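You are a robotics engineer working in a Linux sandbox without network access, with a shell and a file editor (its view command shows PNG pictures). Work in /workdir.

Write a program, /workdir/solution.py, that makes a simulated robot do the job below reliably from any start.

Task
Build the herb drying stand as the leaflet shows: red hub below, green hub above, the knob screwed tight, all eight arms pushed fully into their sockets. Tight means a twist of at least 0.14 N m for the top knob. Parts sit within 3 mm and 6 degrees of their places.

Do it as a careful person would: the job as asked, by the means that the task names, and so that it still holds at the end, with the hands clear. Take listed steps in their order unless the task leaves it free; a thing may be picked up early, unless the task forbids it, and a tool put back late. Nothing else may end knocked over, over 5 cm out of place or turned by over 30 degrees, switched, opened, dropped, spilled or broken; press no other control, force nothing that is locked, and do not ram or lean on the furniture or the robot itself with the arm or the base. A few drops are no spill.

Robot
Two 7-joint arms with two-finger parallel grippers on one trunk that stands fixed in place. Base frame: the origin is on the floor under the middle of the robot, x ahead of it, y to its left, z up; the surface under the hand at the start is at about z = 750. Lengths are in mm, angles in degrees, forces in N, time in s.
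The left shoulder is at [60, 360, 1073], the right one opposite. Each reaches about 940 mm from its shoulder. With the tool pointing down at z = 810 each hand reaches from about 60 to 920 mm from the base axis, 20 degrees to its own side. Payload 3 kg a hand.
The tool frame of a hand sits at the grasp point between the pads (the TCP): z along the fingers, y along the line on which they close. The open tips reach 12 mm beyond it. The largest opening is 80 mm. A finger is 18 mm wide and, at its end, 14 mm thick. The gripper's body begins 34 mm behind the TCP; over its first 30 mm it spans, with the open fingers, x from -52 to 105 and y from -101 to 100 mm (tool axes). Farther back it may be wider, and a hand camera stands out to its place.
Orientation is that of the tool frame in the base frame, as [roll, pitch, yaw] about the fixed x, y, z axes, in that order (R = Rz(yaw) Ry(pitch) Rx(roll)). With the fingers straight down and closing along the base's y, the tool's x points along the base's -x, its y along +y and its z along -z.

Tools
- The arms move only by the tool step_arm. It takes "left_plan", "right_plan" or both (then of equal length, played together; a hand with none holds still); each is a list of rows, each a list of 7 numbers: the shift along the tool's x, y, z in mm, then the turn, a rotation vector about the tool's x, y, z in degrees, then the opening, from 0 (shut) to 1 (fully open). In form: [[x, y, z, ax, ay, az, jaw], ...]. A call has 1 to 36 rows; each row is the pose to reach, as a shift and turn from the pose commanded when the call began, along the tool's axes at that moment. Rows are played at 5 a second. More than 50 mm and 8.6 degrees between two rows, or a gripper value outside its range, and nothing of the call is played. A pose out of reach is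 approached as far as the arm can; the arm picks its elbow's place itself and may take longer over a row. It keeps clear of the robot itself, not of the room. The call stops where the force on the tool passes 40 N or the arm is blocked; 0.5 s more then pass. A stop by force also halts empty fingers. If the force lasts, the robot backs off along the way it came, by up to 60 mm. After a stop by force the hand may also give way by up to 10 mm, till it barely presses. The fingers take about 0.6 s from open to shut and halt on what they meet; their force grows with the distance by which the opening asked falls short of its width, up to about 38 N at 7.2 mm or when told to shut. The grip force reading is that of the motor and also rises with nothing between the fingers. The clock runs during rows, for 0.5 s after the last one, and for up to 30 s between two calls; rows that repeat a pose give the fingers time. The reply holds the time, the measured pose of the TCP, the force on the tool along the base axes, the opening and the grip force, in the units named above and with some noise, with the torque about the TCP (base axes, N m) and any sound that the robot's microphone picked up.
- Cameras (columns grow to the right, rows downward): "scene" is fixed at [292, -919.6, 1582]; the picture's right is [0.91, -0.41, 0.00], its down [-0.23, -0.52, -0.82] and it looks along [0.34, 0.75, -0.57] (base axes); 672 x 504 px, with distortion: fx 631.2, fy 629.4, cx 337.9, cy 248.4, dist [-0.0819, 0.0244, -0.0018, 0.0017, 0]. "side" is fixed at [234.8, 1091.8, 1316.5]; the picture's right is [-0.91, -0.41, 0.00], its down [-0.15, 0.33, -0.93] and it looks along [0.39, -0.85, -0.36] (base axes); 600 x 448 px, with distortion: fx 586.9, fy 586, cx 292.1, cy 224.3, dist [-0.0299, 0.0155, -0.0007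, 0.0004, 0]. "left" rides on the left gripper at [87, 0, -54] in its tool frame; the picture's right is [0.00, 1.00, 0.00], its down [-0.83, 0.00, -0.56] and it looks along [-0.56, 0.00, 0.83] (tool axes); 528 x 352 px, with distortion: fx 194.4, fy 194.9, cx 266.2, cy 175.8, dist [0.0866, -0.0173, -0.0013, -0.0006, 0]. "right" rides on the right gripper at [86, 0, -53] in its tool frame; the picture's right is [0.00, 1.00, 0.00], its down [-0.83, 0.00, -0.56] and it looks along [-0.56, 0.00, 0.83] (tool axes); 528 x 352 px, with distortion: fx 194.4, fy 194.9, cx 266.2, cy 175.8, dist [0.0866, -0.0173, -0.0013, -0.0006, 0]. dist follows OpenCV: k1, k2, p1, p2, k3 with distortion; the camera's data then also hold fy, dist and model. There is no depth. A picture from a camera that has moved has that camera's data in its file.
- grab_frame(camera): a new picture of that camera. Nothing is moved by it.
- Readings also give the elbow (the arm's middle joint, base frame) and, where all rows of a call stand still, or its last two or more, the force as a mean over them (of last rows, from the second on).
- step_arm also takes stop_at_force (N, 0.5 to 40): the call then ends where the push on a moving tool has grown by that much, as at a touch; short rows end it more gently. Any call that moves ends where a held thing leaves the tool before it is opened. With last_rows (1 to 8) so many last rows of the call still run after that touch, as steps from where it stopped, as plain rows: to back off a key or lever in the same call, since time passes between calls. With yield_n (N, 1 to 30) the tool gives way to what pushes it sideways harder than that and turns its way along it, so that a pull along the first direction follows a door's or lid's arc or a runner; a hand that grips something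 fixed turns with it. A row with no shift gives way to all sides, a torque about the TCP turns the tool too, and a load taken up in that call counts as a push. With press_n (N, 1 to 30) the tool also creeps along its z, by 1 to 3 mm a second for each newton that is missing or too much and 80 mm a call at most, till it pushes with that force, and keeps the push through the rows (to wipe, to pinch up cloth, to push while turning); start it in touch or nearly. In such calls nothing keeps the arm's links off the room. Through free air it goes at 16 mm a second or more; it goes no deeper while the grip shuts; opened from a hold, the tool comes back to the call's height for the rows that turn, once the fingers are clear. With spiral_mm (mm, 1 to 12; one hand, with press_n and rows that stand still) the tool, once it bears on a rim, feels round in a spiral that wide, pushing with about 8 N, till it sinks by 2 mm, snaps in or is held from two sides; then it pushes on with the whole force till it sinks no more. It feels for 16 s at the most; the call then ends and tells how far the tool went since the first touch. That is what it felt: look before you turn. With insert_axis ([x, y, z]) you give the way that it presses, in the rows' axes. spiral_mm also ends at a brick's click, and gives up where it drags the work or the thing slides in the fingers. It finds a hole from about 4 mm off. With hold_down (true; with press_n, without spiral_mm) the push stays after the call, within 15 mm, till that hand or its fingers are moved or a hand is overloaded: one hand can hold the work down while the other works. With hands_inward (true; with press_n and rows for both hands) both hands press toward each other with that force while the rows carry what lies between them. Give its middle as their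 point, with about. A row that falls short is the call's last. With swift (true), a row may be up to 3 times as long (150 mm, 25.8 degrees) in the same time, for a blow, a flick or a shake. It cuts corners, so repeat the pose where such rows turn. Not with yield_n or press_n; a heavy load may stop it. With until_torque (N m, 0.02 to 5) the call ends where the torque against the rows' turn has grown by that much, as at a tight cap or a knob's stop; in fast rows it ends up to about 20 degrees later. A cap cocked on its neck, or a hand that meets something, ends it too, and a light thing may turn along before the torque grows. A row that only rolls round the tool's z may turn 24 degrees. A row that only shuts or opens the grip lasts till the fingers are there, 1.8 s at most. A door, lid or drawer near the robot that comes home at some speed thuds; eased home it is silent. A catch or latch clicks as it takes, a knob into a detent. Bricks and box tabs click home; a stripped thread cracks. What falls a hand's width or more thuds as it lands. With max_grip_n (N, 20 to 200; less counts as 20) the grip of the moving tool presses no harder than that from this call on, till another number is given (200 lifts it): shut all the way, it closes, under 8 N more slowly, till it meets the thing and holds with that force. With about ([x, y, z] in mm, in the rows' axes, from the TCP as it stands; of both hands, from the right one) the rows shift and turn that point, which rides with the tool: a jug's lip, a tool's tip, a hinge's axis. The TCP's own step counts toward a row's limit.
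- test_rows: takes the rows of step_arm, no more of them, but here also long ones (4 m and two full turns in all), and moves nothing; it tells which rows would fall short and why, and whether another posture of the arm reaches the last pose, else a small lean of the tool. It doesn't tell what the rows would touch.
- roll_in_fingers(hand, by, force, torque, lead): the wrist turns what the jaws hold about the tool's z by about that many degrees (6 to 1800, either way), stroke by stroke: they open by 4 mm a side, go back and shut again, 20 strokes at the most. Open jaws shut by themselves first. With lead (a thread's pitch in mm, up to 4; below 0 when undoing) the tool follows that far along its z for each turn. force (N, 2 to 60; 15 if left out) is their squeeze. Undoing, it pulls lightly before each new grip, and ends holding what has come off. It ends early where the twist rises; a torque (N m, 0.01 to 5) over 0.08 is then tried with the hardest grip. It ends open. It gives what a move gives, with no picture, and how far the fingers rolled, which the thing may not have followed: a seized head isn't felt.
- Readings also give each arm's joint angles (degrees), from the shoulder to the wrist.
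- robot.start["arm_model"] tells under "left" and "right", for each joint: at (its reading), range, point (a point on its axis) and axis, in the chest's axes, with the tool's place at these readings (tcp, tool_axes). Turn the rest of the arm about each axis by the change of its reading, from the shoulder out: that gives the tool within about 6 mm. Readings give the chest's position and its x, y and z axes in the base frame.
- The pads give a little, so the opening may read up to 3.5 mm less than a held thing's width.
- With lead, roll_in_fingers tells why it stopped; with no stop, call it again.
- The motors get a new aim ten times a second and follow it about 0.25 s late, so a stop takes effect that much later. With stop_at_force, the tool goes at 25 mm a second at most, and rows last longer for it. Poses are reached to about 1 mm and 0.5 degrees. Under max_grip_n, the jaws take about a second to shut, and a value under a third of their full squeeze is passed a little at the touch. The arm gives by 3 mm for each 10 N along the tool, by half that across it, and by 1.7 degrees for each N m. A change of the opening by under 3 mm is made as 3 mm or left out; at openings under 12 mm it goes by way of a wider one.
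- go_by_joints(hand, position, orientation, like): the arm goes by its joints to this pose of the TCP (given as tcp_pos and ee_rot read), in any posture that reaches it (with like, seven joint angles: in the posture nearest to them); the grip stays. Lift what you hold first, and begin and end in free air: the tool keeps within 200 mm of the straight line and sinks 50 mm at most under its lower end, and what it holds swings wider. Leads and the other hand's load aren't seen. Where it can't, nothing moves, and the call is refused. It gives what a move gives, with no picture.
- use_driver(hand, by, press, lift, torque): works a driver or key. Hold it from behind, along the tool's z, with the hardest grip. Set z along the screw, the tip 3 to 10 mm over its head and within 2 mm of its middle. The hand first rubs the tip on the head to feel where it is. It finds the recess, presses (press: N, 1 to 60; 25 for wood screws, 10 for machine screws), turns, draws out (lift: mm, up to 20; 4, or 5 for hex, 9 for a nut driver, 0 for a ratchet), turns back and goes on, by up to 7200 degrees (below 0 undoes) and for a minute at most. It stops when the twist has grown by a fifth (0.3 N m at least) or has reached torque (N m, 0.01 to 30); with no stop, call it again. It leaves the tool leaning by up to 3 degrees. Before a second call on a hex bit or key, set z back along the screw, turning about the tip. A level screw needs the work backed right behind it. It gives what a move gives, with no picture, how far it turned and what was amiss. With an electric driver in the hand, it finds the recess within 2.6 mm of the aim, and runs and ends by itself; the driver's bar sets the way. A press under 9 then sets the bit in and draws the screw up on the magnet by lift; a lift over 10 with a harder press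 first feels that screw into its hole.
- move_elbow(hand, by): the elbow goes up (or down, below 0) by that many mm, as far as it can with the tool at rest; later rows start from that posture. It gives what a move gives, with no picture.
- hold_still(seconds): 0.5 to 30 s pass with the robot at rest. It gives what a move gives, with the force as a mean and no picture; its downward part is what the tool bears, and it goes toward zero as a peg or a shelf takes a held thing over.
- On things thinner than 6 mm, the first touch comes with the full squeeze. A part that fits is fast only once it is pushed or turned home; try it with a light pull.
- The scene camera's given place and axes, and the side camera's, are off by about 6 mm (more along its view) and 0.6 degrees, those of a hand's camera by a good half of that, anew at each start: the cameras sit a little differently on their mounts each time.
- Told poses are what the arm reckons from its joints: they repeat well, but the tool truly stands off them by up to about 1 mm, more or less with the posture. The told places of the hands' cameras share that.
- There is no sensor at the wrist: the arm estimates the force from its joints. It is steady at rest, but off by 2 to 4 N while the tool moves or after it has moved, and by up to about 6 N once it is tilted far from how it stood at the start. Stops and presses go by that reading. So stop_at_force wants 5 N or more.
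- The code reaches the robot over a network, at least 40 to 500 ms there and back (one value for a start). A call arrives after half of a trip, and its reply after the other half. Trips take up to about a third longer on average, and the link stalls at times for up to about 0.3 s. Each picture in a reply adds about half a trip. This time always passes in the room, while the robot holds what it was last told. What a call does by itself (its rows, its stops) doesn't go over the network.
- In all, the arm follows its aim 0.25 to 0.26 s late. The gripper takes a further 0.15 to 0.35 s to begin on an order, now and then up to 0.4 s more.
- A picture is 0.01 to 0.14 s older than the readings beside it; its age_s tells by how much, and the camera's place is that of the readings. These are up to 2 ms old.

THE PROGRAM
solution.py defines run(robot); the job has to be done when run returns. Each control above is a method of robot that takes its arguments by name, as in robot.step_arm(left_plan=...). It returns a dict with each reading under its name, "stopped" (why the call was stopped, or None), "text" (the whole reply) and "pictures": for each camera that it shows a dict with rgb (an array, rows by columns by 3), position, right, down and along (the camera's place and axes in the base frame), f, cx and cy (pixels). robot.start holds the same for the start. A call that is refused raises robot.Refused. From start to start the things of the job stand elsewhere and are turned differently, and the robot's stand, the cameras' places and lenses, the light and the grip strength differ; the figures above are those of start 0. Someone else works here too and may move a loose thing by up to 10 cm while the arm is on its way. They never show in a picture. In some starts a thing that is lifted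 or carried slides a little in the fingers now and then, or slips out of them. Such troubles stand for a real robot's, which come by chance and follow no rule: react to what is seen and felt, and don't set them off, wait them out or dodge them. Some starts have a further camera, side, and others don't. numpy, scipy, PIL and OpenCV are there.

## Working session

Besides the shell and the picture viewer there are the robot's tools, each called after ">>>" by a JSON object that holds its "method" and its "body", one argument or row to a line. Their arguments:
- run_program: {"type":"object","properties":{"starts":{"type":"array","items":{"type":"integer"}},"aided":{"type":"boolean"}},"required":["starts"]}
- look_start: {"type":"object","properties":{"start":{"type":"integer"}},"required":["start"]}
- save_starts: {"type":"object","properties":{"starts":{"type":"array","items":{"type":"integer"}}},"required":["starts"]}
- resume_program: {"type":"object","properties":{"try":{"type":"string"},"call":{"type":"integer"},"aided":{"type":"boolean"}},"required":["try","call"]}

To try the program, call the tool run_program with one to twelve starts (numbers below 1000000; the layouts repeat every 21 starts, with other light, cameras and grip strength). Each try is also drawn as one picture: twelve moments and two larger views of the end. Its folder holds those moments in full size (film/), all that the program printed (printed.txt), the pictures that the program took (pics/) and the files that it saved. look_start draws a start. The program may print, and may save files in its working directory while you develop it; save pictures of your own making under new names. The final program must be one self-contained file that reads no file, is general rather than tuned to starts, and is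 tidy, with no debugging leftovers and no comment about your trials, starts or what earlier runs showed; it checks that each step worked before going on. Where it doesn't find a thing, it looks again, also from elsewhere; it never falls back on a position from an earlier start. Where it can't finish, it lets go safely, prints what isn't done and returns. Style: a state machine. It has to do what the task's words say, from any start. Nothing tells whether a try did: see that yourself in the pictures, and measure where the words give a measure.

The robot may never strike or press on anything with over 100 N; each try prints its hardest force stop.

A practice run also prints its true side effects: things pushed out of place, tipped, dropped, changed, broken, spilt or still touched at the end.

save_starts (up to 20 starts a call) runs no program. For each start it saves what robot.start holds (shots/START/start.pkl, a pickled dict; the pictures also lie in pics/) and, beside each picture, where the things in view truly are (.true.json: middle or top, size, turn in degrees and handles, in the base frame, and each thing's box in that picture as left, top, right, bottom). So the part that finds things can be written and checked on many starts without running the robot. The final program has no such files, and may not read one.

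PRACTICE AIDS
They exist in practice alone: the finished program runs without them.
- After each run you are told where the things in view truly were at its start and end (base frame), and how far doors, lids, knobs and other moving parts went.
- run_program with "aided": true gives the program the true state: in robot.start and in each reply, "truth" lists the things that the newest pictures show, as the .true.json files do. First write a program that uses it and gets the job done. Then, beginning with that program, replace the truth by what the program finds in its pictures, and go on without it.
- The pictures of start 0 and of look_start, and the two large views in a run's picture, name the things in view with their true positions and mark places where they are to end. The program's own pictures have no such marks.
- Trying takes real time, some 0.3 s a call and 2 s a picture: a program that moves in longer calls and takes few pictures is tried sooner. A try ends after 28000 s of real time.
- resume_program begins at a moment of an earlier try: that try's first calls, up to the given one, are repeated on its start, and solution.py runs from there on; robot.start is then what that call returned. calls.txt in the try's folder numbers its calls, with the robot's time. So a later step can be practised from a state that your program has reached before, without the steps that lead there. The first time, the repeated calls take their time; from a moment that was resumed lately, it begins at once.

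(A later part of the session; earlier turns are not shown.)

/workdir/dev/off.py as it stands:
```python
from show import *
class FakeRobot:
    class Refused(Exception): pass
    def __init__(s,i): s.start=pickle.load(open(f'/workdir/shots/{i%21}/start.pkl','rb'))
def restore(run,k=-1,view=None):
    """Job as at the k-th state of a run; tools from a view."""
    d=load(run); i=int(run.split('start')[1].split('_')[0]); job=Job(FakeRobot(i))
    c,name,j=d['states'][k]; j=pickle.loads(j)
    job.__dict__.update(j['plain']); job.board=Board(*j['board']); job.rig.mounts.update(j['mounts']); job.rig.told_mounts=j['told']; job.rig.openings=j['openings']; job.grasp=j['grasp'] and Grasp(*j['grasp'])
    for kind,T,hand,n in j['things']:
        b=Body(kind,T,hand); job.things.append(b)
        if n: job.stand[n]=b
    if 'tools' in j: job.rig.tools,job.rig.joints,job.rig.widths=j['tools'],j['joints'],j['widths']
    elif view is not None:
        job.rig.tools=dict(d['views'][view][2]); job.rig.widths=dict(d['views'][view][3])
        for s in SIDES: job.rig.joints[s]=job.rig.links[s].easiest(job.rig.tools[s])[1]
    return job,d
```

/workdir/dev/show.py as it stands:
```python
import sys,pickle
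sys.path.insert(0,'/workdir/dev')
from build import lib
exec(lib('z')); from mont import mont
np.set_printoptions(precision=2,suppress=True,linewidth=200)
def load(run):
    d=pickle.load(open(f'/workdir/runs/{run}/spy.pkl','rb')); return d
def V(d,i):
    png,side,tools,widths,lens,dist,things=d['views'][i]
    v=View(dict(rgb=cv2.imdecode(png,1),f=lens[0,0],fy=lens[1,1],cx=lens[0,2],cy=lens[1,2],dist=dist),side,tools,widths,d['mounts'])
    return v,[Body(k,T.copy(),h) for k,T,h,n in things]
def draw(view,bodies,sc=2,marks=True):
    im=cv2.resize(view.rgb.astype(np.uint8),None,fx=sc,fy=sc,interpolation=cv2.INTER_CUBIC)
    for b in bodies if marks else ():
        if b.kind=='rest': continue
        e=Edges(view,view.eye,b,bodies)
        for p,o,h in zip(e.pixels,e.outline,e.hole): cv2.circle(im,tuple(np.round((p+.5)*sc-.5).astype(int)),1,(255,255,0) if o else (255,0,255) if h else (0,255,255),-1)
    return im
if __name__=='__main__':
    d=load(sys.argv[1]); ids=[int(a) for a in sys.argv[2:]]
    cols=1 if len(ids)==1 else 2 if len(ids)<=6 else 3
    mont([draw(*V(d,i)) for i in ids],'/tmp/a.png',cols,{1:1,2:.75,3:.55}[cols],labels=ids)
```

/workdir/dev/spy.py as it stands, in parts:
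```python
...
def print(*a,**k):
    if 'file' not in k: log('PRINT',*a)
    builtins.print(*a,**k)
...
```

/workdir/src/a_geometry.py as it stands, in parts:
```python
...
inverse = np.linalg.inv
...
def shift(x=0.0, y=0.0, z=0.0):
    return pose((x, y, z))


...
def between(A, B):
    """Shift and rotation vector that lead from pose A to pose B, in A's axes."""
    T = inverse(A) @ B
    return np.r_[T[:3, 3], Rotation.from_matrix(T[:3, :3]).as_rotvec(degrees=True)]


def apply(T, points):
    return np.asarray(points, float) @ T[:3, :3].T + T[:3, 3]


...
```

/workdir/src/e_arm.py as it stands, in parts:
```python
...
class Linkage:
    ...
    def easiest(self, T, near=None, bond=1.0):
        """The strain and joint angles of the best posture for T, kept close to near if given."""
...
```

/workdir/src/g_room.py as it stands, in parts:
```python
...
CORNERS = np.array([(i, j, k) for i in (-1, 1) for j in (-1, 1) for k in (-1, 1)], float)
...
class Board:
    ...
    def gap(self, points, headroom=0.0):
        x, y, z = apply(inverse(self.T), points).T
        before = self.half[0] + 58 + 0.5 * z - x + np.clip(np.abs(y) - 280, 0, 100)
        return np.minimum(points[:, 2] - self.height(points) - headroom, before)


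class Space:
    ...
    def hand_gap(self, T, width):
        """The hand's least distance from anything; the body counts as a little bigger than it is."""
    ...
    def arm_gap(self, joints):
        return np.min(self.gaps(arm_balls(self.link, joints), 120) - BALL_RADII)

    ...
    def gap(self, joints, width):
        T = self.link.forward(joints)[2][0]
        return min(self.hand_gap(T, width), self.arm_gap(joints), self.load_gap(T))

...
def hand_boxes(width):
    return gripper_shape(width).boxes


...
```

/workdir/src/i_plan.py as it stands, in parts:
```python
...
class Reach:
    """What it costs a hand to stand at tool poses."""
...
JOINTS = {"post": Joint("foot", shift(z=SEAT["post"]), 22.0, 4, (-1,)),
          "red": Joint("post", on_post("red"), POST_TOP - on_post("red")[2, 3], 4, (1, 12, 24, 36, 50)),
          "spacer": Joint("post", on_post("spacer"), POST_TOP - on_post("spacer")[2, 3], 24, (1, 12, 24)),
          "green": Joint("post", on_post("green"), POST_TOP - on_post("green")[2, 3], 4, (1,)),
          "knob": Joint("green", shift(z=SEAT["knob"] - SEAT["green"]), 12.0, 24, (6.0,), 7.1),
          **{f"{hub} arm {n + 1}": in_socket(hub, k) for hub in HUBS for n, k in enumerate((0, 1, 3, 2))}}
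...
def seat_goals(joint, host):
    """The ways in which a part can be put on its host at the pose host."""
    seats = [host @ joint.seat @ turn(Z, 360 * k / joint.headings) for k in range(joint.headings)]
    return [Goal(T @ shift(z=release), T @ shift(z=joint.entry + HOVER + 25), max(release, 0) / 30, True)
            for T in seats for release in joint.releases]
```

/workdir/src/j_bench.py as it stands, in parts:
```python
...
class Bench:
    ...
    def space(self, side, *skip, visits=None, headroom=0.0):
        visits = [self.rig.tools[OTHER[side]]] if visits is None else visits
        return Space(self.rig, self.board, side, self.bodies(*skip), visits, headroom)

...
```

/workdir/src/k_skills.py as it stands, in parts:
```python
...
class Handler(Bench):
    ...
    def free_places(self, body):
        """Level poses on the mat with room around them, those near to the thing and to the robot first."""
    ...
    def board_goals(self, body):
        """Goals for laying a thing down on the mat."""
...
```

>>> {"method": "run_program", "body": {
  "starts": [1,4,5,6,8,9,10,11,12,13]
}}

```text
start 1: the program ran to its end; ended at 252 s after 88 calls; force stops 0; side effects: none; picture: runs/029_start1/film.png
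truly, at the start (base frame, mm): herb stand post middle [850.0, 191.0, 782.0], turned 160.0 degrees; hub spacer middle [645.0, -20.0, 774.0], turned -124.0 degrees; drying arm middle [770.0, 195.0, 773.0], turned 0.0 degrees; drying arm middle [724.0, 195.0, 773.0], turned 0.0 degrees; drying arm middle [678.0, 195.0, 773.0], turned 0.0 degrees; drying arm middle [632.0, 195.0, 773.0], turned 0.0 degrees; red hub middle [739.0, -167.0, 772.0], turned 87.0 degrees; drying arm middle [770.0, -295.0, 773.0], turned 0.0 degrees; drying arm middle [724.0, -295.0, 773.0], turned 0.0 degrees; drying arm middle [678.0, -295.0, 773.0], turned 0.0 degrees; drying arm middle [632.0, -295.0, 773.0], turned 0.0 degrees; green hub middle [901.0, -289.0, 769.0], turned 2.0 degrees; top knob middle [826.0, -144.0, 775.0], turned -149.0 degrees; herb stand work board middle [740.0, -50.0, 765.0], turned -90.0 degrees; herb stand foot middle [790.0, -50.0, 773.0], turned -90.0 degrees
truly, at the end (base frame, mm): herb stand post middle [850.0, 191.0, 782.0], turned 140.0 degrees; hub spacer middle [645.0, -20.0, 774.0], turned -124.0 degrees; drying arm middle [770.0, 195.0, 773.0], turned 0.0 degrees; drying arm middle [724.0, 195.0, 773.0], turned 0.0 degrees; drying arm middle [678.0, 195.0, 773.0], turned 0.0 degrees; drying arm middle [632.0, 195.0, 773.0], turned 0.0 degrees; red hub middle [739.0, -167.0, 772.0], turned 87.0 degrees; drying arm middle [770.0, -295.0, 773.0], turned 0.0 degrees; drying arm middle [724.0, -295.0, 773.0], turned 0.0 degrees; drying arm middle [678.0, -295.0, 773.0], turned 0.0 degrees; drying arm middle [632.0, -295.0, 773.0], turned 0.0 degrees; green hub middle [901.0, -289.0, 768.0], turned 2.0 degrees; top knob middle [826.0, -144.0, 775.0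], turned -149.0 degrees; herb stand foot middle [753.0, -52.0, 773.0], turned -109.0 degrees; herb stand work board middle [740.0, -50.0, 765.0], turned -90.0 degrees; kitchen scale middle [950.0, -655.0, 769.0], turned -90.0 degrees
gather: the green lies where no hand can take it
gather: the green lies where no hand can take it
gather: the green lies where no hand can take it
gather: the green lies where no hand can take it
gather: the green lies where no hand can take it

start 4: the program ran to its end; ended at 234 s after 86 calls; force stops 0; side effects: ht hub red is still touched; picture: runs/029_start4/film.png
truly, at the start (base frame, mm): herb stand post middle [850.0, 191.0, 782.0], turned 161.0 degrees; hub spacer middle [610.0, -2.0, 774.0], turned -74.0 degrees; drying arm middle [770.0, 195.0, 773.0], turned 0.0 degrees; drying arm middle [724.0, 195.0, 773.0], turned 0.0 degrees; drying arm middle [678.0, 195.0, 773.0], turned 0.0 degrees; drying arm middle [632.0, 195.0, 773.0], turned 0.0 degrees; red hub middle [900.0, -201.0, 769.0], turned -30.0 degrees; drying arm middle [770.0, -295.0, 773.0], turned 0.0 degrees; drying arm middle [724.0, -295.0, 773.0], turned 0.0 degrees; drying arm middle [678.0, -295.0, 773.0], turned 0.0 degrees; drying arm middle [632.0, -295.0, 773.0], turned 0.0 degrees; green hub middle [882.0, -345.0, 772.0], turned -83.0 degrees; top knob middle [733.0, -149.0, 775.0], turned 138.0 degrees; herb stand work board middle [740.0, -50.0, 765.0], turned -90.0 degrees; herb stand foot middle [790.0, -50.0, 773.0], turned -90.0 degrees
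truly, at the end (base frame, mm): herb stand post middle [850.0, 191.0, 782.0], turned 139.0 degrees; hub spacer middle [610.0, -2.0, 774.0], turned -74.0 degrees; drying arm middle [770.0, 195.0, 773.0], turned 0.0 degrees; drying arm middle [724.0, 195.0, 773.0], turned 0.0 degrees; drying arm middle [678.0, 195.0, 773.0], turned 0.0 degrees; drying arm middle [632.0, 195.0, 773.0], turned 0.0 degrees; red hub middle [469.0, -438.0, 1003.0], turned -120.0 degrees; drying arm middle [770.0, -295.0, 773.0], turned 0.0 degrees; drying arm middle [724.0, -295.0, 773.0], turned 0.0 degrees; drying arm middle [678.0, -295.0, 773.0], turned 0.0 degrees; drying arm middle [632.0, -295.0, 773.0], turned 0.0 degrees; green hub middle [882.0, -345.0, 772.0], turned -83.0 degrees; top knob middle [733.0, -149.0, 775.0], turned 138.0 degrees; herb stand foot middle [752.0, -50.0, 773.0], turned -111.0 degrees; herb stand work board middle [740.0, -50.0, 765.0], turned -90.0 degrees; herb stand leaflet middle [1090.0, -32.0, 883.0], turned -83.0 degrees
gather: no place to lay the red down
lay_down: no place to lay the red down
lay_down: no place to lay the red down
lay_down: no place to lay the red down
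lay_down: no place to lay the red down

start 5: the program ran to its end; ended at 1151 s after 488 calls; force stops 0; side effects: ht arm3 is still touched; picture: runs/029_start5/film.png
truly, at the start (base frame, mm): herb stand post middle [850.0, 91.0, 782.0], turned 157.0 degrees; hub spacer middle [616.0, -152.0, 774.0], turned 54.0 degrees; drying arm middle [770.0, 95.0, 773.0], turned 0.0 degrees; drying arm middle [724.0, 95.0, 773.0], turned 0.0 degrees; drying arm middle [678.0, 95.0, 773.0], turned 0.0 degrees; drying arm middle [632.0, 95.0, 773.0], turned 0.0 degrees; red hub middle [838.0, -300.0, 772.0], turned -45.0 degrees; drying arm middle [770.0, -395.0, 773.0], turned 0.0 degrees; drying arm middle [724.0, -395.0, 773.0], turned 0.0 degrees; drying arm middle [678.0, -395.0, 773.0], turned 0.0 degrees; drying arm middle [632.0, -395.0, 773.0], turned 0.0 degrees; green hub middle [908.0, -440.0, 767.0], turned 16.0 degrees; top knob middle [679.0, -287.0, 775.0], turned 159.0 degrees; herb stand work board middle [740.0, -150.0, 765.0], turned -90.0 degrees
truly, at the end (base frame, mm): herb stand post middle [751.0, -154.0, 876.0], turned -99.0 degrees; hub spacer middle [751.0, -154.0, 933.0], turned 60.0 degrees; drying arm middle [764.0, -72.0, 918.0], turned -2.0 degrees; drying arm middle [724.0, 95.0, 773.0], turned 0.0 degrees; drying arm middle [490.0, -400.0, 1028.0], turned 73.0 degrees; drying arm middle [669.0, -140.0, 918.0], turned -96.0 degrees; red hub middle [751.0, -154.0, 905.0], turned -9.0 degrees; drying arm middle [833.0, -167.0, 917.0], turned 76.0 degrees; drying arm middle [737.0, -236.0, 918.0], turned -17.0 degrees; drying arm middle [678.0, -395.0, 773.0], turned 0.0 degrees; drying arm middle [632.0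, -395.0, 773.0], turned 0.0 degrees; green hub middle [751.0, -154.0, 961.0], turned -9.0 degrees; top knob middle [751.0, -154.0, 990.0], turned -57.0 degrees; herb stand foot middle [751.0, -154.0, 773.0], turned -100.0 degrees; herb stand work board middle [740.0, -150.0, 765.0], turned -90.0 degrees; herb stand leaflet middle [1038.0, -69.0, 883.0], turned -97.0 degrees
post: in place
red: in place
spacer: in place
green: in place
knob: in place
knob: tight
red arm 1: in place
red arm 2: in place
red arm 3: in place
red arm 4: in place
fetch: no free way for the right hand
put_in: no place to lay the arm down
put_in: no place to lay the arm down
lay_down: no place to lay the arm down
put_in: no place to lay the arm down

start 6: the program ran to its end; ended at 210 s after 83 calls; force stops 0; side effects: ht hub red is still touched; picture: runs/029_start6/film.png
truly, at the start (base frame, mm): herb stand post middle [850.0, 241.0, 782.0], turned 158.0 degrees; hub spacer middle [659.0, -6.0, 774.0], turned -29.0 degrees; drying arm middle [770.0, 245.0, 773.0], turned 0.0 degrees; drying arm middle [724.0, 245.0, 773.0], turned 0.0 degrees; drying arm middle [678.0, 245.0, 773.0], turned 0.0 degrees; drying arm middle [632.0, 245.0, 773.0], turned 0.0 degrees; red hub middle [903.0, -122.0, 768.0], turned 83.0 degrees; drying arm middle [770.0, -245.0, 773.0], turned 0.0 degrees; drying arm middle [724.0, -245.0, 773.0], turned 0.0 degrees; drying arm middle [678.0, -245.0, 773.0], turned 0.0 degrees; drying arm middle [632.0, -245.0, 773.0], turned 0.0 degrees; green hub middle [854.0, -308.0, 772.0], turned 56.0 degrees; top knob middle [682.0, -138.0, 775.0], turned -9.0 degrees; herb stand work board middle [740.0, 0.0, 765.0], turned -90.0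 degrees; herb stand foot middle [790.0, 0.0, 773.0], turned -90.0 degrees
truly, at the end (base frame, mm): herb stand post middle [850.0, 241.0, 782.0], turned 126.0 degrees; hub spacer middle [659.0, -6.0, 774.0], turned -29.0 degrees; drying arm middle [770.0, 245.0, 773.0], turned 0.0 degrees; drying arm middle [724.0, 245.0, 773.0], turned 0.0 degrees; drying arm middle [678.0, 245.0, 773.0], turned 0.0 degrees; drying arm middle [632.0, 245.0, 773.0], turned 0.0 degrees; red hub middle [469.0, -438.0, 1004.0], turned -30.0 degrees; drying arm middle [770.0, -245.0, 773.0], turned 0.0 degrees; drying arm middle [724.0, -245.0, 773.0], turned 0.0 degrees; drying arm middle [678.0, -245.0, 773.0], turned 0.0 degrees; drying arm middle [632.0, -245.0, 773.0], turned 0.0 degrees; green hub middle [854.0, -308.0, 772.0], turned 56.0 degrees; top knob middle [682.0, -138.0, 775.0], turned -9.0 degrees; herb stand foot middle [754.0, -15.0, 773.0], turned -111.0 degrees; herb stand work board middle [740.0, 0.0, 765.0], turned -90.0 degrees; herb stand leaflet middle [1070.0, 97.0, 883.0], turned -94.0 degrees
gather: no place to lay the red down
lay_down: no place to lay the red down
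lay_down: no place to lay the red down
lay_down: no place to lay the red down
lay_down: no place to lay the red down

start 8: the program ran to its end; ended at 212 s after 85 calls; force stops 0; side effects: ht hub green is still touched; picture: runs/029_start8/film.png
truly, at the start (base frame, mm): herb stand post middle [850.0, 291.0, 782.0], turned 158.0 degrees; hub spacer middle [630.0, 47.0, 774.0], turned 47.0 degrees; drying arm middle [770.0, 295.0, 773.0], turned 0.0 degrees; drying arm middle [724.0, 295.0, 773.0], turned 0.0 degrees; drying arm middle [678.0, 295.0, 773.0], turned 0.0 degrees; drying arm middle [632.0, 295.0, 773.0], turned 0.0 degrees; red hub middle [858.0, -90.0, 772.0], turned 159.0 degrees; drying arm middle [770.0, -195.0, 773.0], turned 0.0 degrees; drying arm middle [724.0, -195.0, 773.0], turned 0.0 degrees; drying arm middle [678.0, -195.0, 773.0], turned 0.0 degrees; drying arm middle [632.0, -195.0, 773.0], turned 0.0 degrees; green hub middle [902.0, -226.0, 769.0], turned 122.0 degrees; top knob middle [662.0, -91.0, 775.0], turned -34.0 degrees; herb stand work board middle [740.0, 50.0, 765.0], turned -90.0 degrees
truly, at the end (base frame, mm): herb stand post middle [850.0, 291.0, 782.0], turned 126.0 degrees; hub spacer middle [630.0, 47.0, 774.0], turned 47.0 degrees; drying arm middle [770.0, 295.0, 773.0], turned 0.0 degrees; drying arm middle [724.0, 295.0, 773.0], turned 0.0 degrees; drying arm middle [678.0, 295.0, 773.0], turned 0.0 degrees; drying arm middle [632.0, 295.0, 773.0], turned 0.0 degrees; red hub middle [858.0, -90.0, 772.0], turned 159.0 degrees; drying arm middle [770.0, -195.0, 773.0], turned 0.0 degrees; drying arm middle [724.0, -195.0, 773.0], turned 0.0 degrees; drying arm middle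 [678.0, -195.0, 773.0], turned 0.0 degrees; drying arm middle [632.0, -195.0, 773.0], turned 0.0 degrees; green hub middle [470.0, -438.0, 1003.0], turned 6.0 degrees; top knob middle [662.0, -91.0, 775.0], turned -34.0 degrees; herb stand foot middle [753.0, 52.0, 773.0], turned -66.0 degrees; herb stand work board middle [740.0, 50.0, 765.0], turned -90.0 degrees; herb stand leaflet middle [1095.0, 77.0, 883.0], turned -92.0 degrees
truly, parts that move: kitchen scale tare button slides from 0 (shut) to 2 (open) mm: -0 at the start, -0 to -0 on the way, -0 at the end
gather: no place to lay the green down
lay_down: no place to lay the green down
lay_down: no place to lay the green down
lay_down: no place to lay the green down
lay_down: no place to lay the green down

start 9: the program ran to its end; ended at 1692 s after 636 calls; force stops 0; side effects: none; picture: runs/029_start9/film.png
truly, at the start (base frame, mm): herb stand post middle [850.0, 191.0, 782.0], turned 159.0 degrees; hub spacer middle [643.0, -23.0, 774.0], turned 6.0 degrees; drying arm middle [770.0, 195.0, 773.0], turned 0.0 degrees; drying arm middle [724.0, 195.0, 773.0], turned 0.0 degrees; drying arm middle [678.0, 195.0, 773.0], turned 0.0 degrees; drying arm middle [632.0, 195.0, 773.0], turned 0.0 degrees; red hub middle [838.0, -200.0, 772.0], turned -45.0 degrees; drying arm middle [770.0, -295.0, 773.0], turned 0.0 degrees; drying arm middle [724.0, -295.0, 773.0], turned 0.0 degrees; drying arm middle [678.0, -295.0, 773.0], turned 0.0 degrees; drying arm middle [632.0, -295.0, 773.0], turned 0.0 degrees; green hub middle [889.0, -356.0, 772.0], turned -25.0 degrees; top knob middle [691.0, -141.0, 775.0], turned -64.0 degrees; herb stand work board middle [740.0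, -50.0, 765.0], turned -90.0 degrees; herb stand foot middle [790.0, -50.0, 773.0], turned -90.0 degrees
truly, at the end (base frame, mm): herb stand post middle [750.0, -52.0, 876.0], turned -110.0 degrees; hub spacer middle [751.0, -52.0, 933.0], turned 2.0 degrees; drying arm middle [779.0, 26.0, 917.0], turned -16.0 degrees; drying arm middle [672.0, -23.0, 917.0], turned 65.0 degrees; drying arm middle [826.0, -17.0, 973.0], turned -54.0 degrees; drying arm middle [715.0, 24.0, 973.0], turned 25.0 degrees; red hub middle [750.0, -52.0, 905.0], turned -20.0 degrees; drying arm middle [828.0, -81.0, 917.0], turned 65.0 degrees; drying arm middle [722.0, -130.0, 918.0], turned -28.0 degrees; drying arm middle [785.0, -127.0, 974.0], turned 6.0 degrees; drying arm middle [675.0, -87.0, 974.0], turned -83.0 degrees; green hub middle [750.0, -52.0, 961.0], turned -20.0 degrees; top knob middle [750.0, -52.0, 990.0], turned 14.0 degrees
post: in place
fetch: the red is no longer where it was
red: in place
spacer: in place
green: in place
knob: in place
knob: tight
red arm 1: in place
red arm 2: in place
red arm 3: in place
red arm 4: in place
green arm 1: in place
put_in: the left arm did not get through: stopped (left hand): the held thing left the tool; the commanded pose is now the measured one
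green arm 2: in place
green arm 3: in place
green arm 4: in place
The stand is built.

start 10: the program ran to its end; ended at 1017 s after 425 calls; force stops 0; side effects: none; picture: runs/029_start10/film.png
truly, at the start (base frame, mm): herb stand post middle [850.0, 191.0, 782.0], turned 158.0 degrees; hub spacer middle [607.0, -62.0, 774.0], turned -23.0 degrees; drying arm middle [770.0, 195.0, 773.0], turned 0.0 degrees; drying arm middle [724.0, 195.0, 773.0], turned 0.0 degrees; drying arm middle [678.0, 195.0, 773.0], turned 0.0 degrees; drying arm middle [632.0, 195.0, 773.0], turned 0.0 degrees; red hub middle [843.0, -174.0, 772.0], turned -18.0 degrees; drying arm middle [770.0, -295.0, 773.0], turned 0.0 degrees; drying arm middle [724.0, -295.0, 773.0], turned 0.0 degrees; drying arm middle [678.0, -295.0, 773.0], turned 0.0 degrees; drying arm middle [632.0, -295.0, 773.0], turned 0.0 degrees; green hub middle [888.0, -347.0, 772.0], turned -63.0 degrees; top knob middle [649.0, -120.0, 775.0], turned 28.0 degrees; herb stand work board middle [740.0, -50.0, 765.0], turned -90.0 degrees; herb stand foot middle [790.0, -50.0, 773.0], turned -90.0 degrees
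truly, at the end (base frame, mm): herb stand post middle [751.0, -50.0, 876.0], turned -110.0 degrees; hub spacer middle [750.0, -51.0, 933.0], turned -23.0 degrees; drying arm middle [779.0, 28.0, 918.0], turned -13.0 degrees; drying arm middle [672.0, -22.0, 917.0], turned 66.0 degrees; drying arm middle [678.0, 195.0, 773.0], turned 0.0 degrees; drying arm middle [632.0, 195.0, 773.0], turned 0.0 degrees; red hub middle [750.0, -50.0, 905.0], turned -20.0 degrees; drying arm middle [829.0, -79.0, 917.0], turned 65.0 degrees; drying arm middle [722.0, -128.0, 918.0], turned -29.0 degrees; drying arm middle [678.0, -295.0, 773.0], turned 0.0 degrees; drying arm middle [632.0, -295.0, 773.0], turned 0.0 degrees; green hub middle [750.0, -51.0, 961.0], turned -20.0 degrees; top knob middle [751.0, -50.0, 990.0], turned 104.0 degrees; herb stand foot middle [751.0, -50.0, 773.0], turned -110.0 degrees; herb stand work board middle [740.0, -50.0, 765.0], turned -90.0 degrees; herb stand leaflet middle [1064.0, 19.0, 883.0], turned -74.0 degrees
truly, parts that move: kitchen scale tare button slides from 0 (shut) to 2 (open) mm: -0 at the start, -0 to -0 on the way, -0 at the end
post: in place
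red: in place
spacer: in place
green: in place
knob: in place
knob: tight
red arm 1: in place
red arm 2: in place
red arm 3: in place
red arm 4: in place
fetch: no free way for the left hand
recover: no free way for the left hand
recover: no free way for the left hand
recover: no free way for the left hand
recover: no free way for the left hand

start 11: the program ran to its end; ended at 1461 s after 608 calls; force stops 0; side effects: none; picture: runs/029_start11/film.png
truly, at the start (base frame, mm): herb stand post middle [850.0, 91.0, 782.0], turned 159.0 degrees; hub spacer middle [617.0, -138.0, 774.0], turned -120.0 degrees; drying arm middle [770.0, 95.0, 773.0], turned 0.0 degrees; drying arm middle [724.0, 95.0, 773.0], turned 0.0 degrees; drying arm middle [678.0, 95.0, 773.0], turned 0.0 degrees; drying arm middle [632.0, 95.0, 773.0], turned 0.0 degrees; red hub middle [903.0, -272.0, 768.0], turned 179.0 degrees; drying arm middle [770.0, -395.0, 773.0], turned 0.0 degrees; drying arm middle [724.0, -395.0, 773.0], turned 0.0 degrees; drying arm middle [678.0, -395.0, 773.0], turned 0.0 degrees; drying arm middle [632.0, -395.0, 773.0], turned 0.0 degrees; green hub middle [847.0, -455.0, 772.0], turned 167.0 degrees; top knob middle [721.0, -274.0, 775.0], turned 52.0 degrees
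truly, at the end (base frame, mm): herb stand post middle [752.0, -152.0, 876.0], turned -16.0 degrees; hub spacer middle [752.0, -152.0, 933.0], turned -119.0 degrees; drying arm middle [775.0, -72.0, 917.0], turned -11.0 degrees; drying arm middle [690.0, 211.0, 765.0], turned 121.0 degrees; drying arm middle [672.0, -129.0, 917.0], turned 100.0 degrees; drying arm middle [712.0, -78.0, 973.0], turned 54.0 degrees; red hub middle [752.0, -152.0, 905.0], turned 74.0 degrees; drying arm middle [832.0, -174.0, 917.0], turned 70.0 degrees; drying arm middle [730.0, -232.0, 917.0], turned -25.0 degrees; drying arm middle [679.0, -191.0, 974.0], turned -77.0 degrees; drying arm middle [632.0, -395.0, 773.0], turned 0.0 degrees; green hub middle [752.0, -152.0, 961.0], turned 164.0 degrees; top knob middle [752.0, -152.0, 990.0], turned -168.0 degrees; herb stand work board middle [740.0, -150.0, 765.0], turned -90.0 degrees; herb stand foot middle [752.0, -152.0, 773.0], turned -106.0 degrees
post: in place
red: in place
spacer: in place
green: in place
knob: in place
knob: tight
red arm 1: in place
red arm 2: in place
red arm 3: in place
red arm 4: in place
put_in: the green and the arm are not clearly seen together
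put_in: the green and the arm are not clearly seen together
put_in: the green and the arm are not clearly seen together
green arm 1: in place
green arm 2: in place
put_in: the green arm 3 could not be put in as it was held

start 12: the program ran to its end; ended at 1127 s after 479 calls; force stops 0; side effects: ht arm3 is still touched; picture: runs/029_start12/film.png
truly, at the start (base frame, mm): herb stand post middle [850.0, 191.0, 782.0], turned 158.0 degrees; hub spacer middle [617.0, -47.0, 774.0], turned -42.0 degrees; drying arm middle [770.0, 195.0, 773.0], turned 0.0 degrees; drying arm middle [724.0, 195.0, 773.0], turned 0.0 degrees; drying arm middle [678.0, 195.0, 773.0], turned 0.0 degrees; drying arm middle [632.0, 195.0, 773.0], turned 0.0 degrees; red hub middle [880.0, -184.0, 772.0], turned 80.0 degrees; drying arm middle [770.0, -295.0, 773.0], turned 0.0 degrees; drying arm middle [724.0, -295.0, 773.0], turned 0.0 degrees; drying arm middle [678.0, -295.0, 773.0], turned 0.0 degrees; drying arm middle [632.0, -295.0, 773.0], turned 0.0 degrees; green hub middle [856.0, -390.0, 772.0], turned -94.0 degrees; top knob middle [637.0, -118.0, 775.0], turned 102.0 degrees; herb stand work board middle [740.0, -50.0, 765.0], turned -90.0 degrees; herb stand foot middle [790.0, -50.0, 773.0], turned -90.0 degrees
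truly, at the end (base frame, mm): herb stand post middle [751.0, -51.0, 876.0], turned -109.0 degrees; hub spacer middle [750.0, -50.0, 933.0], turned -46.0 degrees; drying arm middle [778.0, 28.0, 918.0], turned -11.0 degrees; drying arm middle [672.0, -23.0, 917.0], turned 67.0 degrees; drying arm middle [484.0, 413.0, 1027.0], turned -48.0 degrees; drying arm middle [632.0, 195.0, 773.0], turned 0.0 degrees; red hub middle [751.0, -50.0, 905.0], turned 71.0 degrees; drying arm middle [829.0, -78.0, 917.0], turned 66.0 degrees; drying arm middle [723.0, -130.0, 918.0], turned -27.0 degrees; drying arm middle [678.0, -295.0, 773.0], turned 0.0 degrees; drying arm middle [632.0, -295.0, 773.0], turned 0.0 degrees; green hub middle [750.0, -51.0, 961.0], turned -18.0 degrees; top knob middle [751.0, -51.0, 990.0], turned -163.0 degrees; herb stand foot middle [750.0, -51.0, 773.0], turned -110.0 degrees; herb stand work board middle [740.0, -50.0, 765.0], turned -90.0 degrees
truly, parts that move: kitchen scale tare button slides from 0 (shut) to 2 (open) mm: -0 at the start, -0 to -0 on the way, -0 at the end
post: in place
fetch: the red is no longer where it was
red: in place
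spacer: in place
green: in place
knob: in place
knob: tight
red arm 1: in place
red arm 2: in place
red arm 3: in place
red arm 4: in place
put_in: no place to lay the arm down
put_in: no place to lay the arm down
put_in: no place to lay the arm down
lay_down: no place to lay the arm down

start 13: the program ran to its end; ended at 1348 s after 560 calls; force stops 0; side effects: ht arm3 is still touched; picture: runs/029_start13/film.png
truly, at the start (base frame, mm): herb stand post middle [850.0, 241.0, 782.0], turned 147.0 degrees; hub spacer middle [655.0, 40.0, 774.0], turned -90.0 degrees; drying arm middle [770.0, 245.0, 773.0], turned 0.0 degrees; drying arm middle [724.0, 245.0, 773.0], turned 0.0 degrees; drying arm middle [678.0, 245.0, 773.0], turned 0.0 degrees; drying arm middle [632.0, 245.0, 773.0], turned 0.0 degrees; red hub middle [635.0, -114.0, 772.0], turned 85.0 degrees; drying arm middle [770.0, -245.0, 773.0], turned 0.0 degrees; drying arm middle [724.0, -245.0, 773.0], turned 0.0 degrees; drying arm middle [678.0, -245.0, 773.0], turned 0.0 degrees; drying arm middle [632.0, -245.0, 773.0], turned 0.0 degrees; green hub middle [752.0, -367.0, 772.0], turned 161.0 degrees; top knob middle [719.0, -149.0, 775.0], turned 85.0 degrees; herb stand work board middle [740.0, 0.0, 765.0], turned -90.0 degrees; herb stand foot middle [790.0, 0.0, 773.0], turned -90.0 degrees
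truly, at the end (base frame, mm): herb stand post middle [754.0, -13.0, 876.0], turned -109.0 degrees; hub spacer middle [753.0, -13.0, 933.0], turned -96.0 degrees; drying arm middle [782.0, 66.0, 917.0], turned -8.0 degrees; drying arm middle [675.0, 15.0, 918.0], turned 68.0 degrees; drying arm middle [678.0, 245.0, 823.0], turned -7.0 degrees; drying arm middle [632.0, 245.0, 773.0], turned 0.0 degrees; red hub middle [754.0, -13.0, 905.0], turned 71.0 degrees; drying arm middle [832.0, -40.0, 917.0], turned 66.0 degrees; drying arm middle [726.0, -91.0, 917.0], turned -24.0 degrees; drying arm middle [678.0, -245.0, 773.0], turned 0.0 degrees; drying arm middle [632.0, -245.0, 773.0], turned 0.0 degrees; green hub middle [754.0, -13.0, 961.0], turned 161.0 degrees; top knob middle [754.0, -13.0, 990.0], turned -154.0 degrees; herb stand work board middle [740.0, 0.0, 765.0], turned -90.0 degrees; herb stand foot middle [754.0, -13.0, 773.0], turned -109.0 degrees; herb stand leaflet middle [1092.0, 49.0, 883.0], turned -101.0 degrees
truly, parts that move: kitchen scale tare button slides from 0 (shut) to 2 (open) mm: -0 at the start, -0 to -0 on the way, -0 at the end
post: in place
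red: in place
spacer: in place
green: in place
knob: in place
knob: tight
red arm 1: in place
red arm 2: in place
put_in: the red arm 3 does not go in
put_in: the red and the arm are not clearly seen together
put_in: the red arm 3 does not go in
lay_down: no place to lay the arm down
red arm 3: in place
red arm 4: in place
put_in: no place to lay the arm down
```

```bash
cd /workdir; for s in 1 4 6 8; do echo "-- $s"; awk '/== gather/{p=1} /== recover/{if(p)exit} p' runs/029_start$s/log.txt | cut -c1-200; done; for s in 5 10 12 13 11; do echo "-- $s"; awk '/red arm 4: in place/{p=1} p' runs/029_start$s/log.txt | grep -vE "measure (foot|post)|in joint|vantage" | head -22 | cut -c1-200; done
```

```text
-- 1
[ 360| 155.4|c51|v15] == gather post
[ 360| 155.4|c51|v15]   plan green [ 902.37 -290.92  767.95] NONE
[ 363| 157.6|c52|v15]   vantage right n6 far143 rise71 head132 lean26 2.8s
[ 366| 162.2|c54|v16]   measure green [16] 0.95 [271] [-1.78  1.43  0.25 -0.73 -1.72 -0.59]
[ 366| 162.2|c54|v16]   located green [ 900.57 -289.37  768.27] [ 0.38 -0.    0.92]
[ 368| 162.2|c54|v16]   plan green [ 900.57 -289.37  768.27] NONE
[ 368| 162.2|c54|v16] PRINT gather: the green lies where no hand can take it
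-- 4
[ 352| 155.6|c50|v15] == gather post
[ 352| 155.6|c50|v15]   plan red [ 902.17 -200.89  768.41] NONE
[ 361| 157.5|c51|v15]   vantage right n6 far143 rise72 head134 lean26 8.9s
[ 364| 162.8|c53|v16]   measure red [16] 0.93 [271] [-2.54  0.24  1.24 -0.14  0.1  -0.1 ]
[ 364| 162.8|c53|v16]   located red [ 899.57 -200.65  769.64] [ 0.4  -0.    0.92]
[ 369| 162.8|c53|v16]   plan red [ 899.57 -200.65  769.64] right c6.9 w17.6 lean45 z16 tilt26/45 gc0.0
[ 373| 173.7|c57|v17]   measure red [16, 17] 0.95 [270 279] [ 0.16 -0.05  1.02 -0.36 -0.37  0.03]
[ 374| 178.7|c60|v17]   took 17.9 33.1
[ 377| 181.4|c62|v18]   measure red [18] 0.98 [201] [ 0.86  0.05 -0.28  0.02  0.07  0.06]
[ 378| 181.4|c62|v18] PRINT gather: no place to lay the red down
-- 6
[ 348| 148.0|c47|v15] == gather post
[ 348| 148.0|c47|v15]   plan red [ 903.88 -123.47  768.4 ] NONE
[ 354| 149.7|c48|v15]   vantage right n6 far146 rise76 head-92 lean14 4.9s
[ 355| 152.3|c50|v16]   measure red [16] 0.95 [283] [-0.8   1.27 -0.08 -0.96 -1.29  0.18]
[ 356| 152.3|c50|v16]   located red [ 903.09 -122.15  768.34] [0.32 0.01 0.95]
[ 360| 152.3|c50|v16]   plan red [ 903.09 -122.15  768.34] right c4.6 w17.6 lean45 z16 tilt27/45 gc0.0
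[ 364| 158.1|c54|v17]   measure red [16, 17] 0.95 [283 264] [ 0.33  0.1   0.37  0.23 -0.3   0.13]
[ 365| 162.5|c57|v17]   took 17.9 42.1
[ 368| 165.1|c59|v18]   measure red [18] 0.94 [194] [ 0.23 -0.02 -0.43  0.01  0.91 -0.47]
[ 368| 165.1|c59|v18] PRINT gather: no place to lay the red down
-- 8
[ 351| 144.1|c46|v15] == gather post
[ 352| 144.1|c46|v15]   plan red [858.41 -90.37 771.85] right c4.2 w42.8 lean22 z17 tilt23/24 gc1.7
[ 353| 144.1|c46|v15]   plan green [ 902.47 -227.5   768.08] NONE
[ 362| 148.2|c48|v15]   vantage right n6 far135 rise68 head-86 lean25 8.1s
[ 366| 154.8|c51|v16]   measure green [16] 0.96 [277] [-1.03  0.71  0.44 -1.12 -0.76 -0.1 ]
[ 366| 154.8|c51|v16]   located green [ 901.44 -226.72  768.58] [0.34 0.   0.94]
[ 371| 154.8|c51|v16]   plan green [ 901.44 -226.72  768.58] right c4.0 w17.6 lean45 z16 tilt26/45 gc0.0
[ 374| 160.6|c55|v17]   measure green [16, 17] 0.96 [277 283] [0.17 0.27 0.32 0.06 0.17 0.1 ]
[ 376| 165.1|c58|v17]   took 17.9 38.5
[ 379| 167.6|c60|v18]   measure green [18] 0.95 [197] [ 0.32  0.16 -0.15  0.66  0.3  -0.05]
[ 379| 167.6|c60|v18] PRINT gather: no place to lay the green down
-- 5
[1207| 978.4|c435|v155] PRINT red arm 4: in place
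[1207| 978.4|c435|v155] == fetch green arm 1
[1218| 978.4|c435|v155]   plan arm [723.68  95.12 772.86] left c4.2 w11.1 lean80 z71 tilt10/44 gc0.0
[1230| 978.4|c435|v155]   plan arm [677.52  95.06 773.08] right c2.5 w11.1 lean80 z46 tilt10/30 gc0.0
[1233| 978.4|c435|v155] PRINT fetch: no free way for the right hand
[1233| 978.4|c435|v155] == recover green arm 1
[1275|1022.8|c448|v158] == fetch green arm 1
[1288|1022.8|c448|v158]   plan arm [723.68  95.12 772.86] left c4.2 w11.1 lean80 z71 tilt10/44 gc0.0
[1299|1022.8|c448|v158]   plan arm [677.52  95.06 773.08] right c2.6 w11.1 lean80 z46 tilt10/30 gc0.0
[1319|1056.2|c453|v159]   measure arm [159] 0.96 [108] [0.29 0.56 0.19 0.   0.17 0.03]
[1320|1056.2|c453|v159]   located arm [678.09  94.76 773.19] [ 0. -1. -0.]
[1334|1056.2|c453|v159]   plan arm [678.09  94.76 773.19] right c2.5 w11.1 lean80 z46 tilt10/30 gc0.0
[1343|1076.0|c460|v160]   measure arm [159, 160] 0.93 [113 113] [ 1.13 -0.62  0.08  0.02  0.54  0.  ]
[1345|1080.9|c463|v160]   took 10.9 26.3
[1348|1083.5|c465|v161]   measure arm [161] 0.89 [71] [ 1.47  0.32  0.29 -0.09  1.95  0.07]
[1348|1083.5|c465|v161] == put_in green arm 1
[1349|1083.5|c465|v161] PRINT put_in: no place to lay the arm down
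[1349|1083.5|c465|v161] == recover green arm 1
[1390|1113.4|c477|v164] == put_in green arm 1
[1391|1113.4|c477|v164] PRINT put_in: no place to lay the arm down
[1391|1113.4|c477|v164] == recover green arm 1
[1391|1113.4|c477|v164] == lay_down green arm 1
-- 10
[1140| 978.3|c420|v153] PRINT red arm 4: in place
[1140| 978.3|c420|v153] == fetch green arm 1
[1148| 978.3|c420|v153]   plan arm [677.81 195.99 772.6 ] left c2.1 w11.1 lean80 z46 tilt10/30 gc0.0
[1172| 993.7|c423|v153] PRINT fetch: no free way for the left hand
[1172| 993.7|c423|v153] == recover green arm 1
[1177| 993.7|c423|v153] PRINT recover: no free way for the left hand
[1177| 993.7|c423|v153] == recover green arm 1
[1182| 993.7|c423|v153] PRINT recover: no free way for the left hand
[1182| 993.7|c423|v153] == recover green arm 1
[1188| 993.7|c423|v153] PRINT recover: no free way for the left hand
[1188| 993.7|c423|v153] == recover green arm 1
[1194| 993.7|c423|v153] PRINT recover: no free way for the left hand
-- 12
[1218|1009.1|c441|v158] PRINT red arm 4: in place
[1218|1009.1|c441|v158] == fetch green arm 1
[1226|1009.1|c441|v158]   plan arm [677.1  195.44 772.88] left c1.6 w11.1 lean80 z58 tilt10/30 gc0.0
[1240|1031.0|c449|v159]   measure arm [159] 0.97 [104] [ 0.56  1.15  0.02 -0.   -0.09  0.01]
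[1241|1031.0|c449|v159]   located arm [678.28 194.85 773.03] [ 0. -1.  0.]
[1248|1031.0|c449|v159]   plan arm [678.28 194.85 773.03] left c1.4 w11.1 lean80 z58 tilt10/30 gc0.0
[1254|1046.1|c453|v160]   measure arm [159, 160] 0.97 [104 117] [ 0.02 -0.21  0.11 -0.07  0.21  0.  ]
[1256|1050.8|c456|v160]   took 10.6 37.2
[1258|1053.4|c458|v161]   measure arm [161] 0.95 [75] [ 0.9   0.09 -0.84 -0.07  1.59  0.25]
[1258|1053.4|c458|v161] == put_in green arm 1
[1260|1053.4|c458|v161] PRINT put_in: no place to lay the arm down
[1260|1053.4|c458|v161] == recover green arm 1
[1309|1083.8|c469|v164] == put_in green arm 1
[1311|1083.8|c469|v164] PRINT put_in: no place to lay the arm down
[1311|1083.8|c469|v164] == recover green arm 1
[1365|1117.2|c477|v167] == put_in green arm 1
[1366|1117.2|c477|v167] PRINT put_in: no place to lay the arm down
[1366|1117.2|c477|v167] == recover green arm 1
[1366|1117.2|c477|v167] == lay_down green arm 1
[1367|1117.2|c477|v167] PRINT lay_down: no place to lay the arm down
-- 13
[1573|1296.5|c541|v206] PRINT red arm 4: in place
[1573|1296.5|c541|v206] == fetch green arm 1
[1579|1296.5|c541|v206]   plan arm [677.49 245.21 772.64] left c2.2 w11.1 lean80 z58 tilt10/29 gc0.0
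[1595|1322.8|c549|v207]   measure arm [207] 0.96 [95] [-0.12  1.28  0.21 -0.   -0.03  0.2 ]
[1596|1322.8|c549|v207]   located arm [678.79 245.33 773.21] [ 0. -1.  0.]
[1602|1322.8|c549|v207]   plan arm [678.79 245.33 773.21] left c1.8 w11.1 lean80 z46 tilt10/29 gc0.0
[1608|1338.5|c553|v208]   measure arm [207, 208] 0.95 [ 95 115] [ 0.17 -0.17 -0.04 -0.05  0.01  0.  ]
[1610|1343.5|c556|v208]   took 11.1 22.1
[1613|1346.2|c558|v209]   measure arm [209] 0.92 [57] [ 0.45 -0.07 -0.08  0.04  3.89 -0.13]
[1613|1346.2|c558|v209] == put_in green arm 1
[1614|1346.2|c558|v209] PRINT put_in: no place to lay the arm down
-- 11
[1195| 999.0|c432|v154] PRINT red arm 4: in place
[1195| 999.0|c432|v154] == fetch green arm 1
[1206| 999.0|c432|v154]   plan arm [723.47  95.58 772.97] left c3.9 w11.1 lean90 z45 tilt0/47 gc0.0
[1220| 999.0|c432|v154]   plan arm [630.92  95.6  772.78] right c3.9 w11.1 lean90 z45 tilt0/47 gc0.0
[1236|1028.2|c438|v155]   measure arm [155] 0.99 [105] [ 0.61  0.58  0.14 -0.    0.02  0.22]
[1238|1028.2|c438|v155]   located arm [724.05  94.96 773.15] [ 0. -1. -0.]
[1250|1028.2|c438|v155]   plan arm [724.05  94.96 773.15] left c3.9 w11.1 lean90 z45 tilt0/47 gc0.0
[1255|1040.0|c441|v156]   measure arm [155, 156] 0.99 [106 106] [ 0.54  0.04  0.13  0.01 -0.28 -0.  ]
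[1256|1044.4|c444|v156]   took 10.7 31.8
[1258|1047.0|c446|v157]   measure arm [157] 1.00 [76] [ 0.37 -0.02 -0.05  0.01 -0.07  0.06]
[1258|1047.0|c446|v157] == put_in green arm 1
[1264|1053.0|c450|v158]   measure arm [158] 0.95 [78] [-1.06  0.06  0.93 -0.04 -1.42  0.25]
[1264|1053.0|c450|v158]   fit [158] green [0.29] [29] [-0.15  0.1   0.1  -0.26 -0.31 -1.32] arm [0.88] [80] [-0.31 -0.03 -0.23  0.01 -2.26  0.41]
[1264|1053.0|c450|v158]   gauge doubt 1.787
[1268|1054.9|c452|v159]   measure green [159] 0.40 [68] [ 0.71 -0.26  0.34 -0.16 -0.08 -0.35]
[1268|1054.9|c452|v159]   fit [159] green [0.37] [68] [ 0.67 -0.25  0.37 -0.18 -0.07 -0.28] arm [0.85] [77] [-0.71  0.21  1.44 -0.13  0.23 -0.09]
[1268|1054.9|c452|v159] PRINT put_in: the green and the arm are not clearly seen together
[1268|1054.9|c452|v159] == recover green arm 1
[1326|1089.5|c465|v162] == put_in green arm 1
[1336|1106.9|c469|v163]   measure arm [163] 0.93 [75] [ 0.02  0.    0.01  0.01  1.19 -0.28]
[1339|1106.9|c469|v163]   measure green [163] 0.66 [33] [-0.24  0.3   0.05 -0.42 -0.66 -0.33]
[1339|1106.9|c469|v163]   fit [163] green [0.65] [33] [-0.24  0.31  0.04 -0.42 -0.68 -0.28] arm [0.91] [76] [ 0.3   0.02 -0.17 -0.01  1.47 -0.27]
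```

```bash
cd /workdir/dev; cat > t11.py <<'E'
from off import *
def why(space,T,opening):
    boxes = hand_boxes(round(opening))
    centres, halves = boxes[:, :3], boxes[:, 12:] + 3.0 * (np.arange(len(boxes)) >= 6)[:, None]
    bg=space.board.gap(apply(T, (centres[:, None] + CORNERS * halves[:, None]).reshape(-1, 3))).reshape(-1,8).min(1)
    pts=apply(inverse(T),space.points); beyond=np.abs(pts[:,None]-centres)-halves
    d=(np.linalg.norm(np.maximum(beyond, 0), axis=2) + np.minimum(beyond.max(2), 0))
    i,b=np.unravel_index(d.argmin(),d.shape)
    s,q=space.link.easiest(T)
    return f'board{bg.min():.1f}(box{bg.argmin()}) thing{d.min():.1f}(box{b} at {space.points[i].round()}) strain{s:.1f} arm{space.arm_gap(q) if q is not None else None}'
def state(run,name,nth=0):
    d=load(run); k=[i for i,s in enumerate(d['states']) if s[1]==name][nth]; return restore(run,k)[0]
if __name__=='__main__':
  for run in ('029_start12','029_start13','029_start5'):
    job=state(run,'put_in',-1 if run[-2:]!='11' else -1); body=job.held; name=job.next_part; joint=JOINTS[name]
    goals=seat_goals(joint,job.stand[joint.host].T); sp=job.space(body.hand,body,visits=[])
    for G,tag in ((job.grasp.T,'plan'),(inverse(body.T),'real')):
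      g=min(goals,key=lambda g:(g.T@G)[2,2])
      print(run,name,tag,between(job.grasp.T,G),'cam',apply(G,[87,0,-54]))
      for T in (g.before@G,g.T@G,g.T@G@shift(z=-45)): print('    ',why(sp,T,job.grasp.opening))
    bg=job.board_goals(body); R=Reach(sp); G=inverse(body.T)
    print('  board goals',len(bg),len(job.free_places(body)))
    best=sorted(bg,key=lambda g:-sp.hand_gap(g.T@G,job.grasp.opening))[:2]
    for g in best: print('    ',why(sp,g.T@G,job.grasp.opening))
  for run in ('029_start4','029_start6','029_start8'):
    job=state(run,'recover',0); body=job.held; sp=job.space(body.hand,body,visits=[])
    bg=job.board_goals(body)
    for G,tag in ((job.grasp.T,'plan'),(inverse(body.T),'real')):
      best=sorted(bg,key=lambda g:-sp.hand_gap(g.T@G,job.grasp.opening))[:1]
      for g in best: print(run,tag,len(bg),why(sp,g.T@G,job.grasp.opening))
E
OMP_NUM_THREADS=1 python3 t11.py
```

```text
029_start12 green arm 1 plan [ 0. -0.  0. -0.  0. -0.] cam [ 71.24  -0.   -18.78]
     board151.9(box7) thing9.2(box10 at [ 755.  -50. 1007.]) straininf armNone
     board188.1(box7) thing-3.4(box10 at [ 751.  -50. 1009.]) straininf armNone
     board213.9(box7) thing41.6(box10 at [ 751.  -50. 1009.]) straininf armNone
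029_start12 green arm 1 real [-0.92 -0.09  0.81  0.07 -1.59 -0.25] cam [ 68.14   0.41 -19.87]
     board151.9(box7) thing5.9(box10 at [ 756.  -44. 1006.]) straininf armNone
     board188.1(box7) thing-5.1(box10 at [ 751.  -50. 1009.]) straininf armNone
     board215.0(box7) thing38.8(box10 at [ 751.  -50. 1009.]) straininf armNone
  board goals 648 8
     board-4.3(box0) thing21.0(box6 at [670. 235. 774.]) strain0.0 arm109.37754291267174
     board-4.3(box0) thing21.0(box6 at [710. 235. 774.]) strain0.0 arm109.3775429126714
029_start13 green arm 1 plan [ 0.  0.  0. -0.  0. -0.] cam [ 71.24  -0.   -30.78]
     board157.5(box7) thing3.0(box10 at [ 756.  -14. 1010.]) straininf armNone
     board195.5(box7) thing-2.5(box10 at [ 748.  -17. 1006.]) straininf armNone
     board220.9(box7) thing37.8(box1 at [790.  -3. 972.]) straininf armNone
029_start13 green arm 1 real [-0.46  0.07  0.05 -0.04 -3.89  0.13] cam [ 65.78  -0.24 -34.79]
     board161.0(box7) thing-4.4(box10 at [ 756.  -14. 1010.]) straininf armNone
     board199.0(box7) thing-4.5(box10 at [ 743.  -17. 1003.]) straininf armNone
     board227.0(box7) thing36.3(box1 at [790.  -3. 972.]) straininf armNone
  board goals 720 8
     board-3.1(box1) thing4.2(box9 at [617.  40. 928.]) strain0.0 arm28.39362261495515
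     board-3.1(box1) thing-2.2(box9 at [655.  27. 920.]) strain0.0 arm29.705837390915747
029_start5 green arm 1 plan [ 0.  0.  0. -0.  0. -0.] cam [ 71.24  -0.   -30.78]
     board159.4(box7) thing3.5(box10 at [ 751. -154. 1009.]) straininf armNone
     board192.8(box7) thing-2.3(box10 at [ 743. -159. 1005.]) strain0.0 arm292.5875667342947
     board218.2(box7) thing37.8(box1 at [ 783. -138.  972.]) strain0.1 arm318.0435284608907
029_start5 green arm 1 real [-1.45 -0.31 -0.34  0.09 -1.95 -0.07] cam [ 68.69   0.34 -31.57]
     board160.1(box7) thing0.1(box10 at [ 751. -154. 1009.]) straininf armNone
     board193.5(box7) thing-2.7(box10 at [ 743. -159. 1005.]) strain0.0 arm295.5131166552035
     board220.1(box7) thing37.8(box0 at [ 777. -129.  972.]) strain0.0 arm322.1799890068322
  board goals 612 8
     board-3.2(box0) thing18.8(box9 at [ 732. -230.  917.]) strain0.5 arm45.94007455940134
     board-3.2(box0) thing28.0(box7 at [ 743. -194.  899.]) strain0.0 arm44.39816617499899
029_start4 plan 72 board1.5(box0) thing14.4(box9 at [595.  -7. 789.]) strain0.2 arm51.76991527260222
029_start4 real 72 board0.7(box1) thing13.7(box9 at [595.  -7. 789.]) strain0.2 arm51.10537527098518
029_start6 plan 72 board1.5(box0) thing2.3(box6 at [681. 192. 778.]) strain0.9 arm71.24712937463258
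029_start6 real 72 board0.8(box0) thing2.9(box6 at [675. 186. 778.]) strain0.8 arm71.9273973336513
029_start8 plan 75 board1.5(box0) thing46.3(box1 at [ 627. -259.  775.]) strain1.7 arm83.76244018363593
029_start8 real 75 board0.9(box1) thing46.3(box1 at [ 627. -259.  775.]) strain1.8 arm83.97861431700994
```

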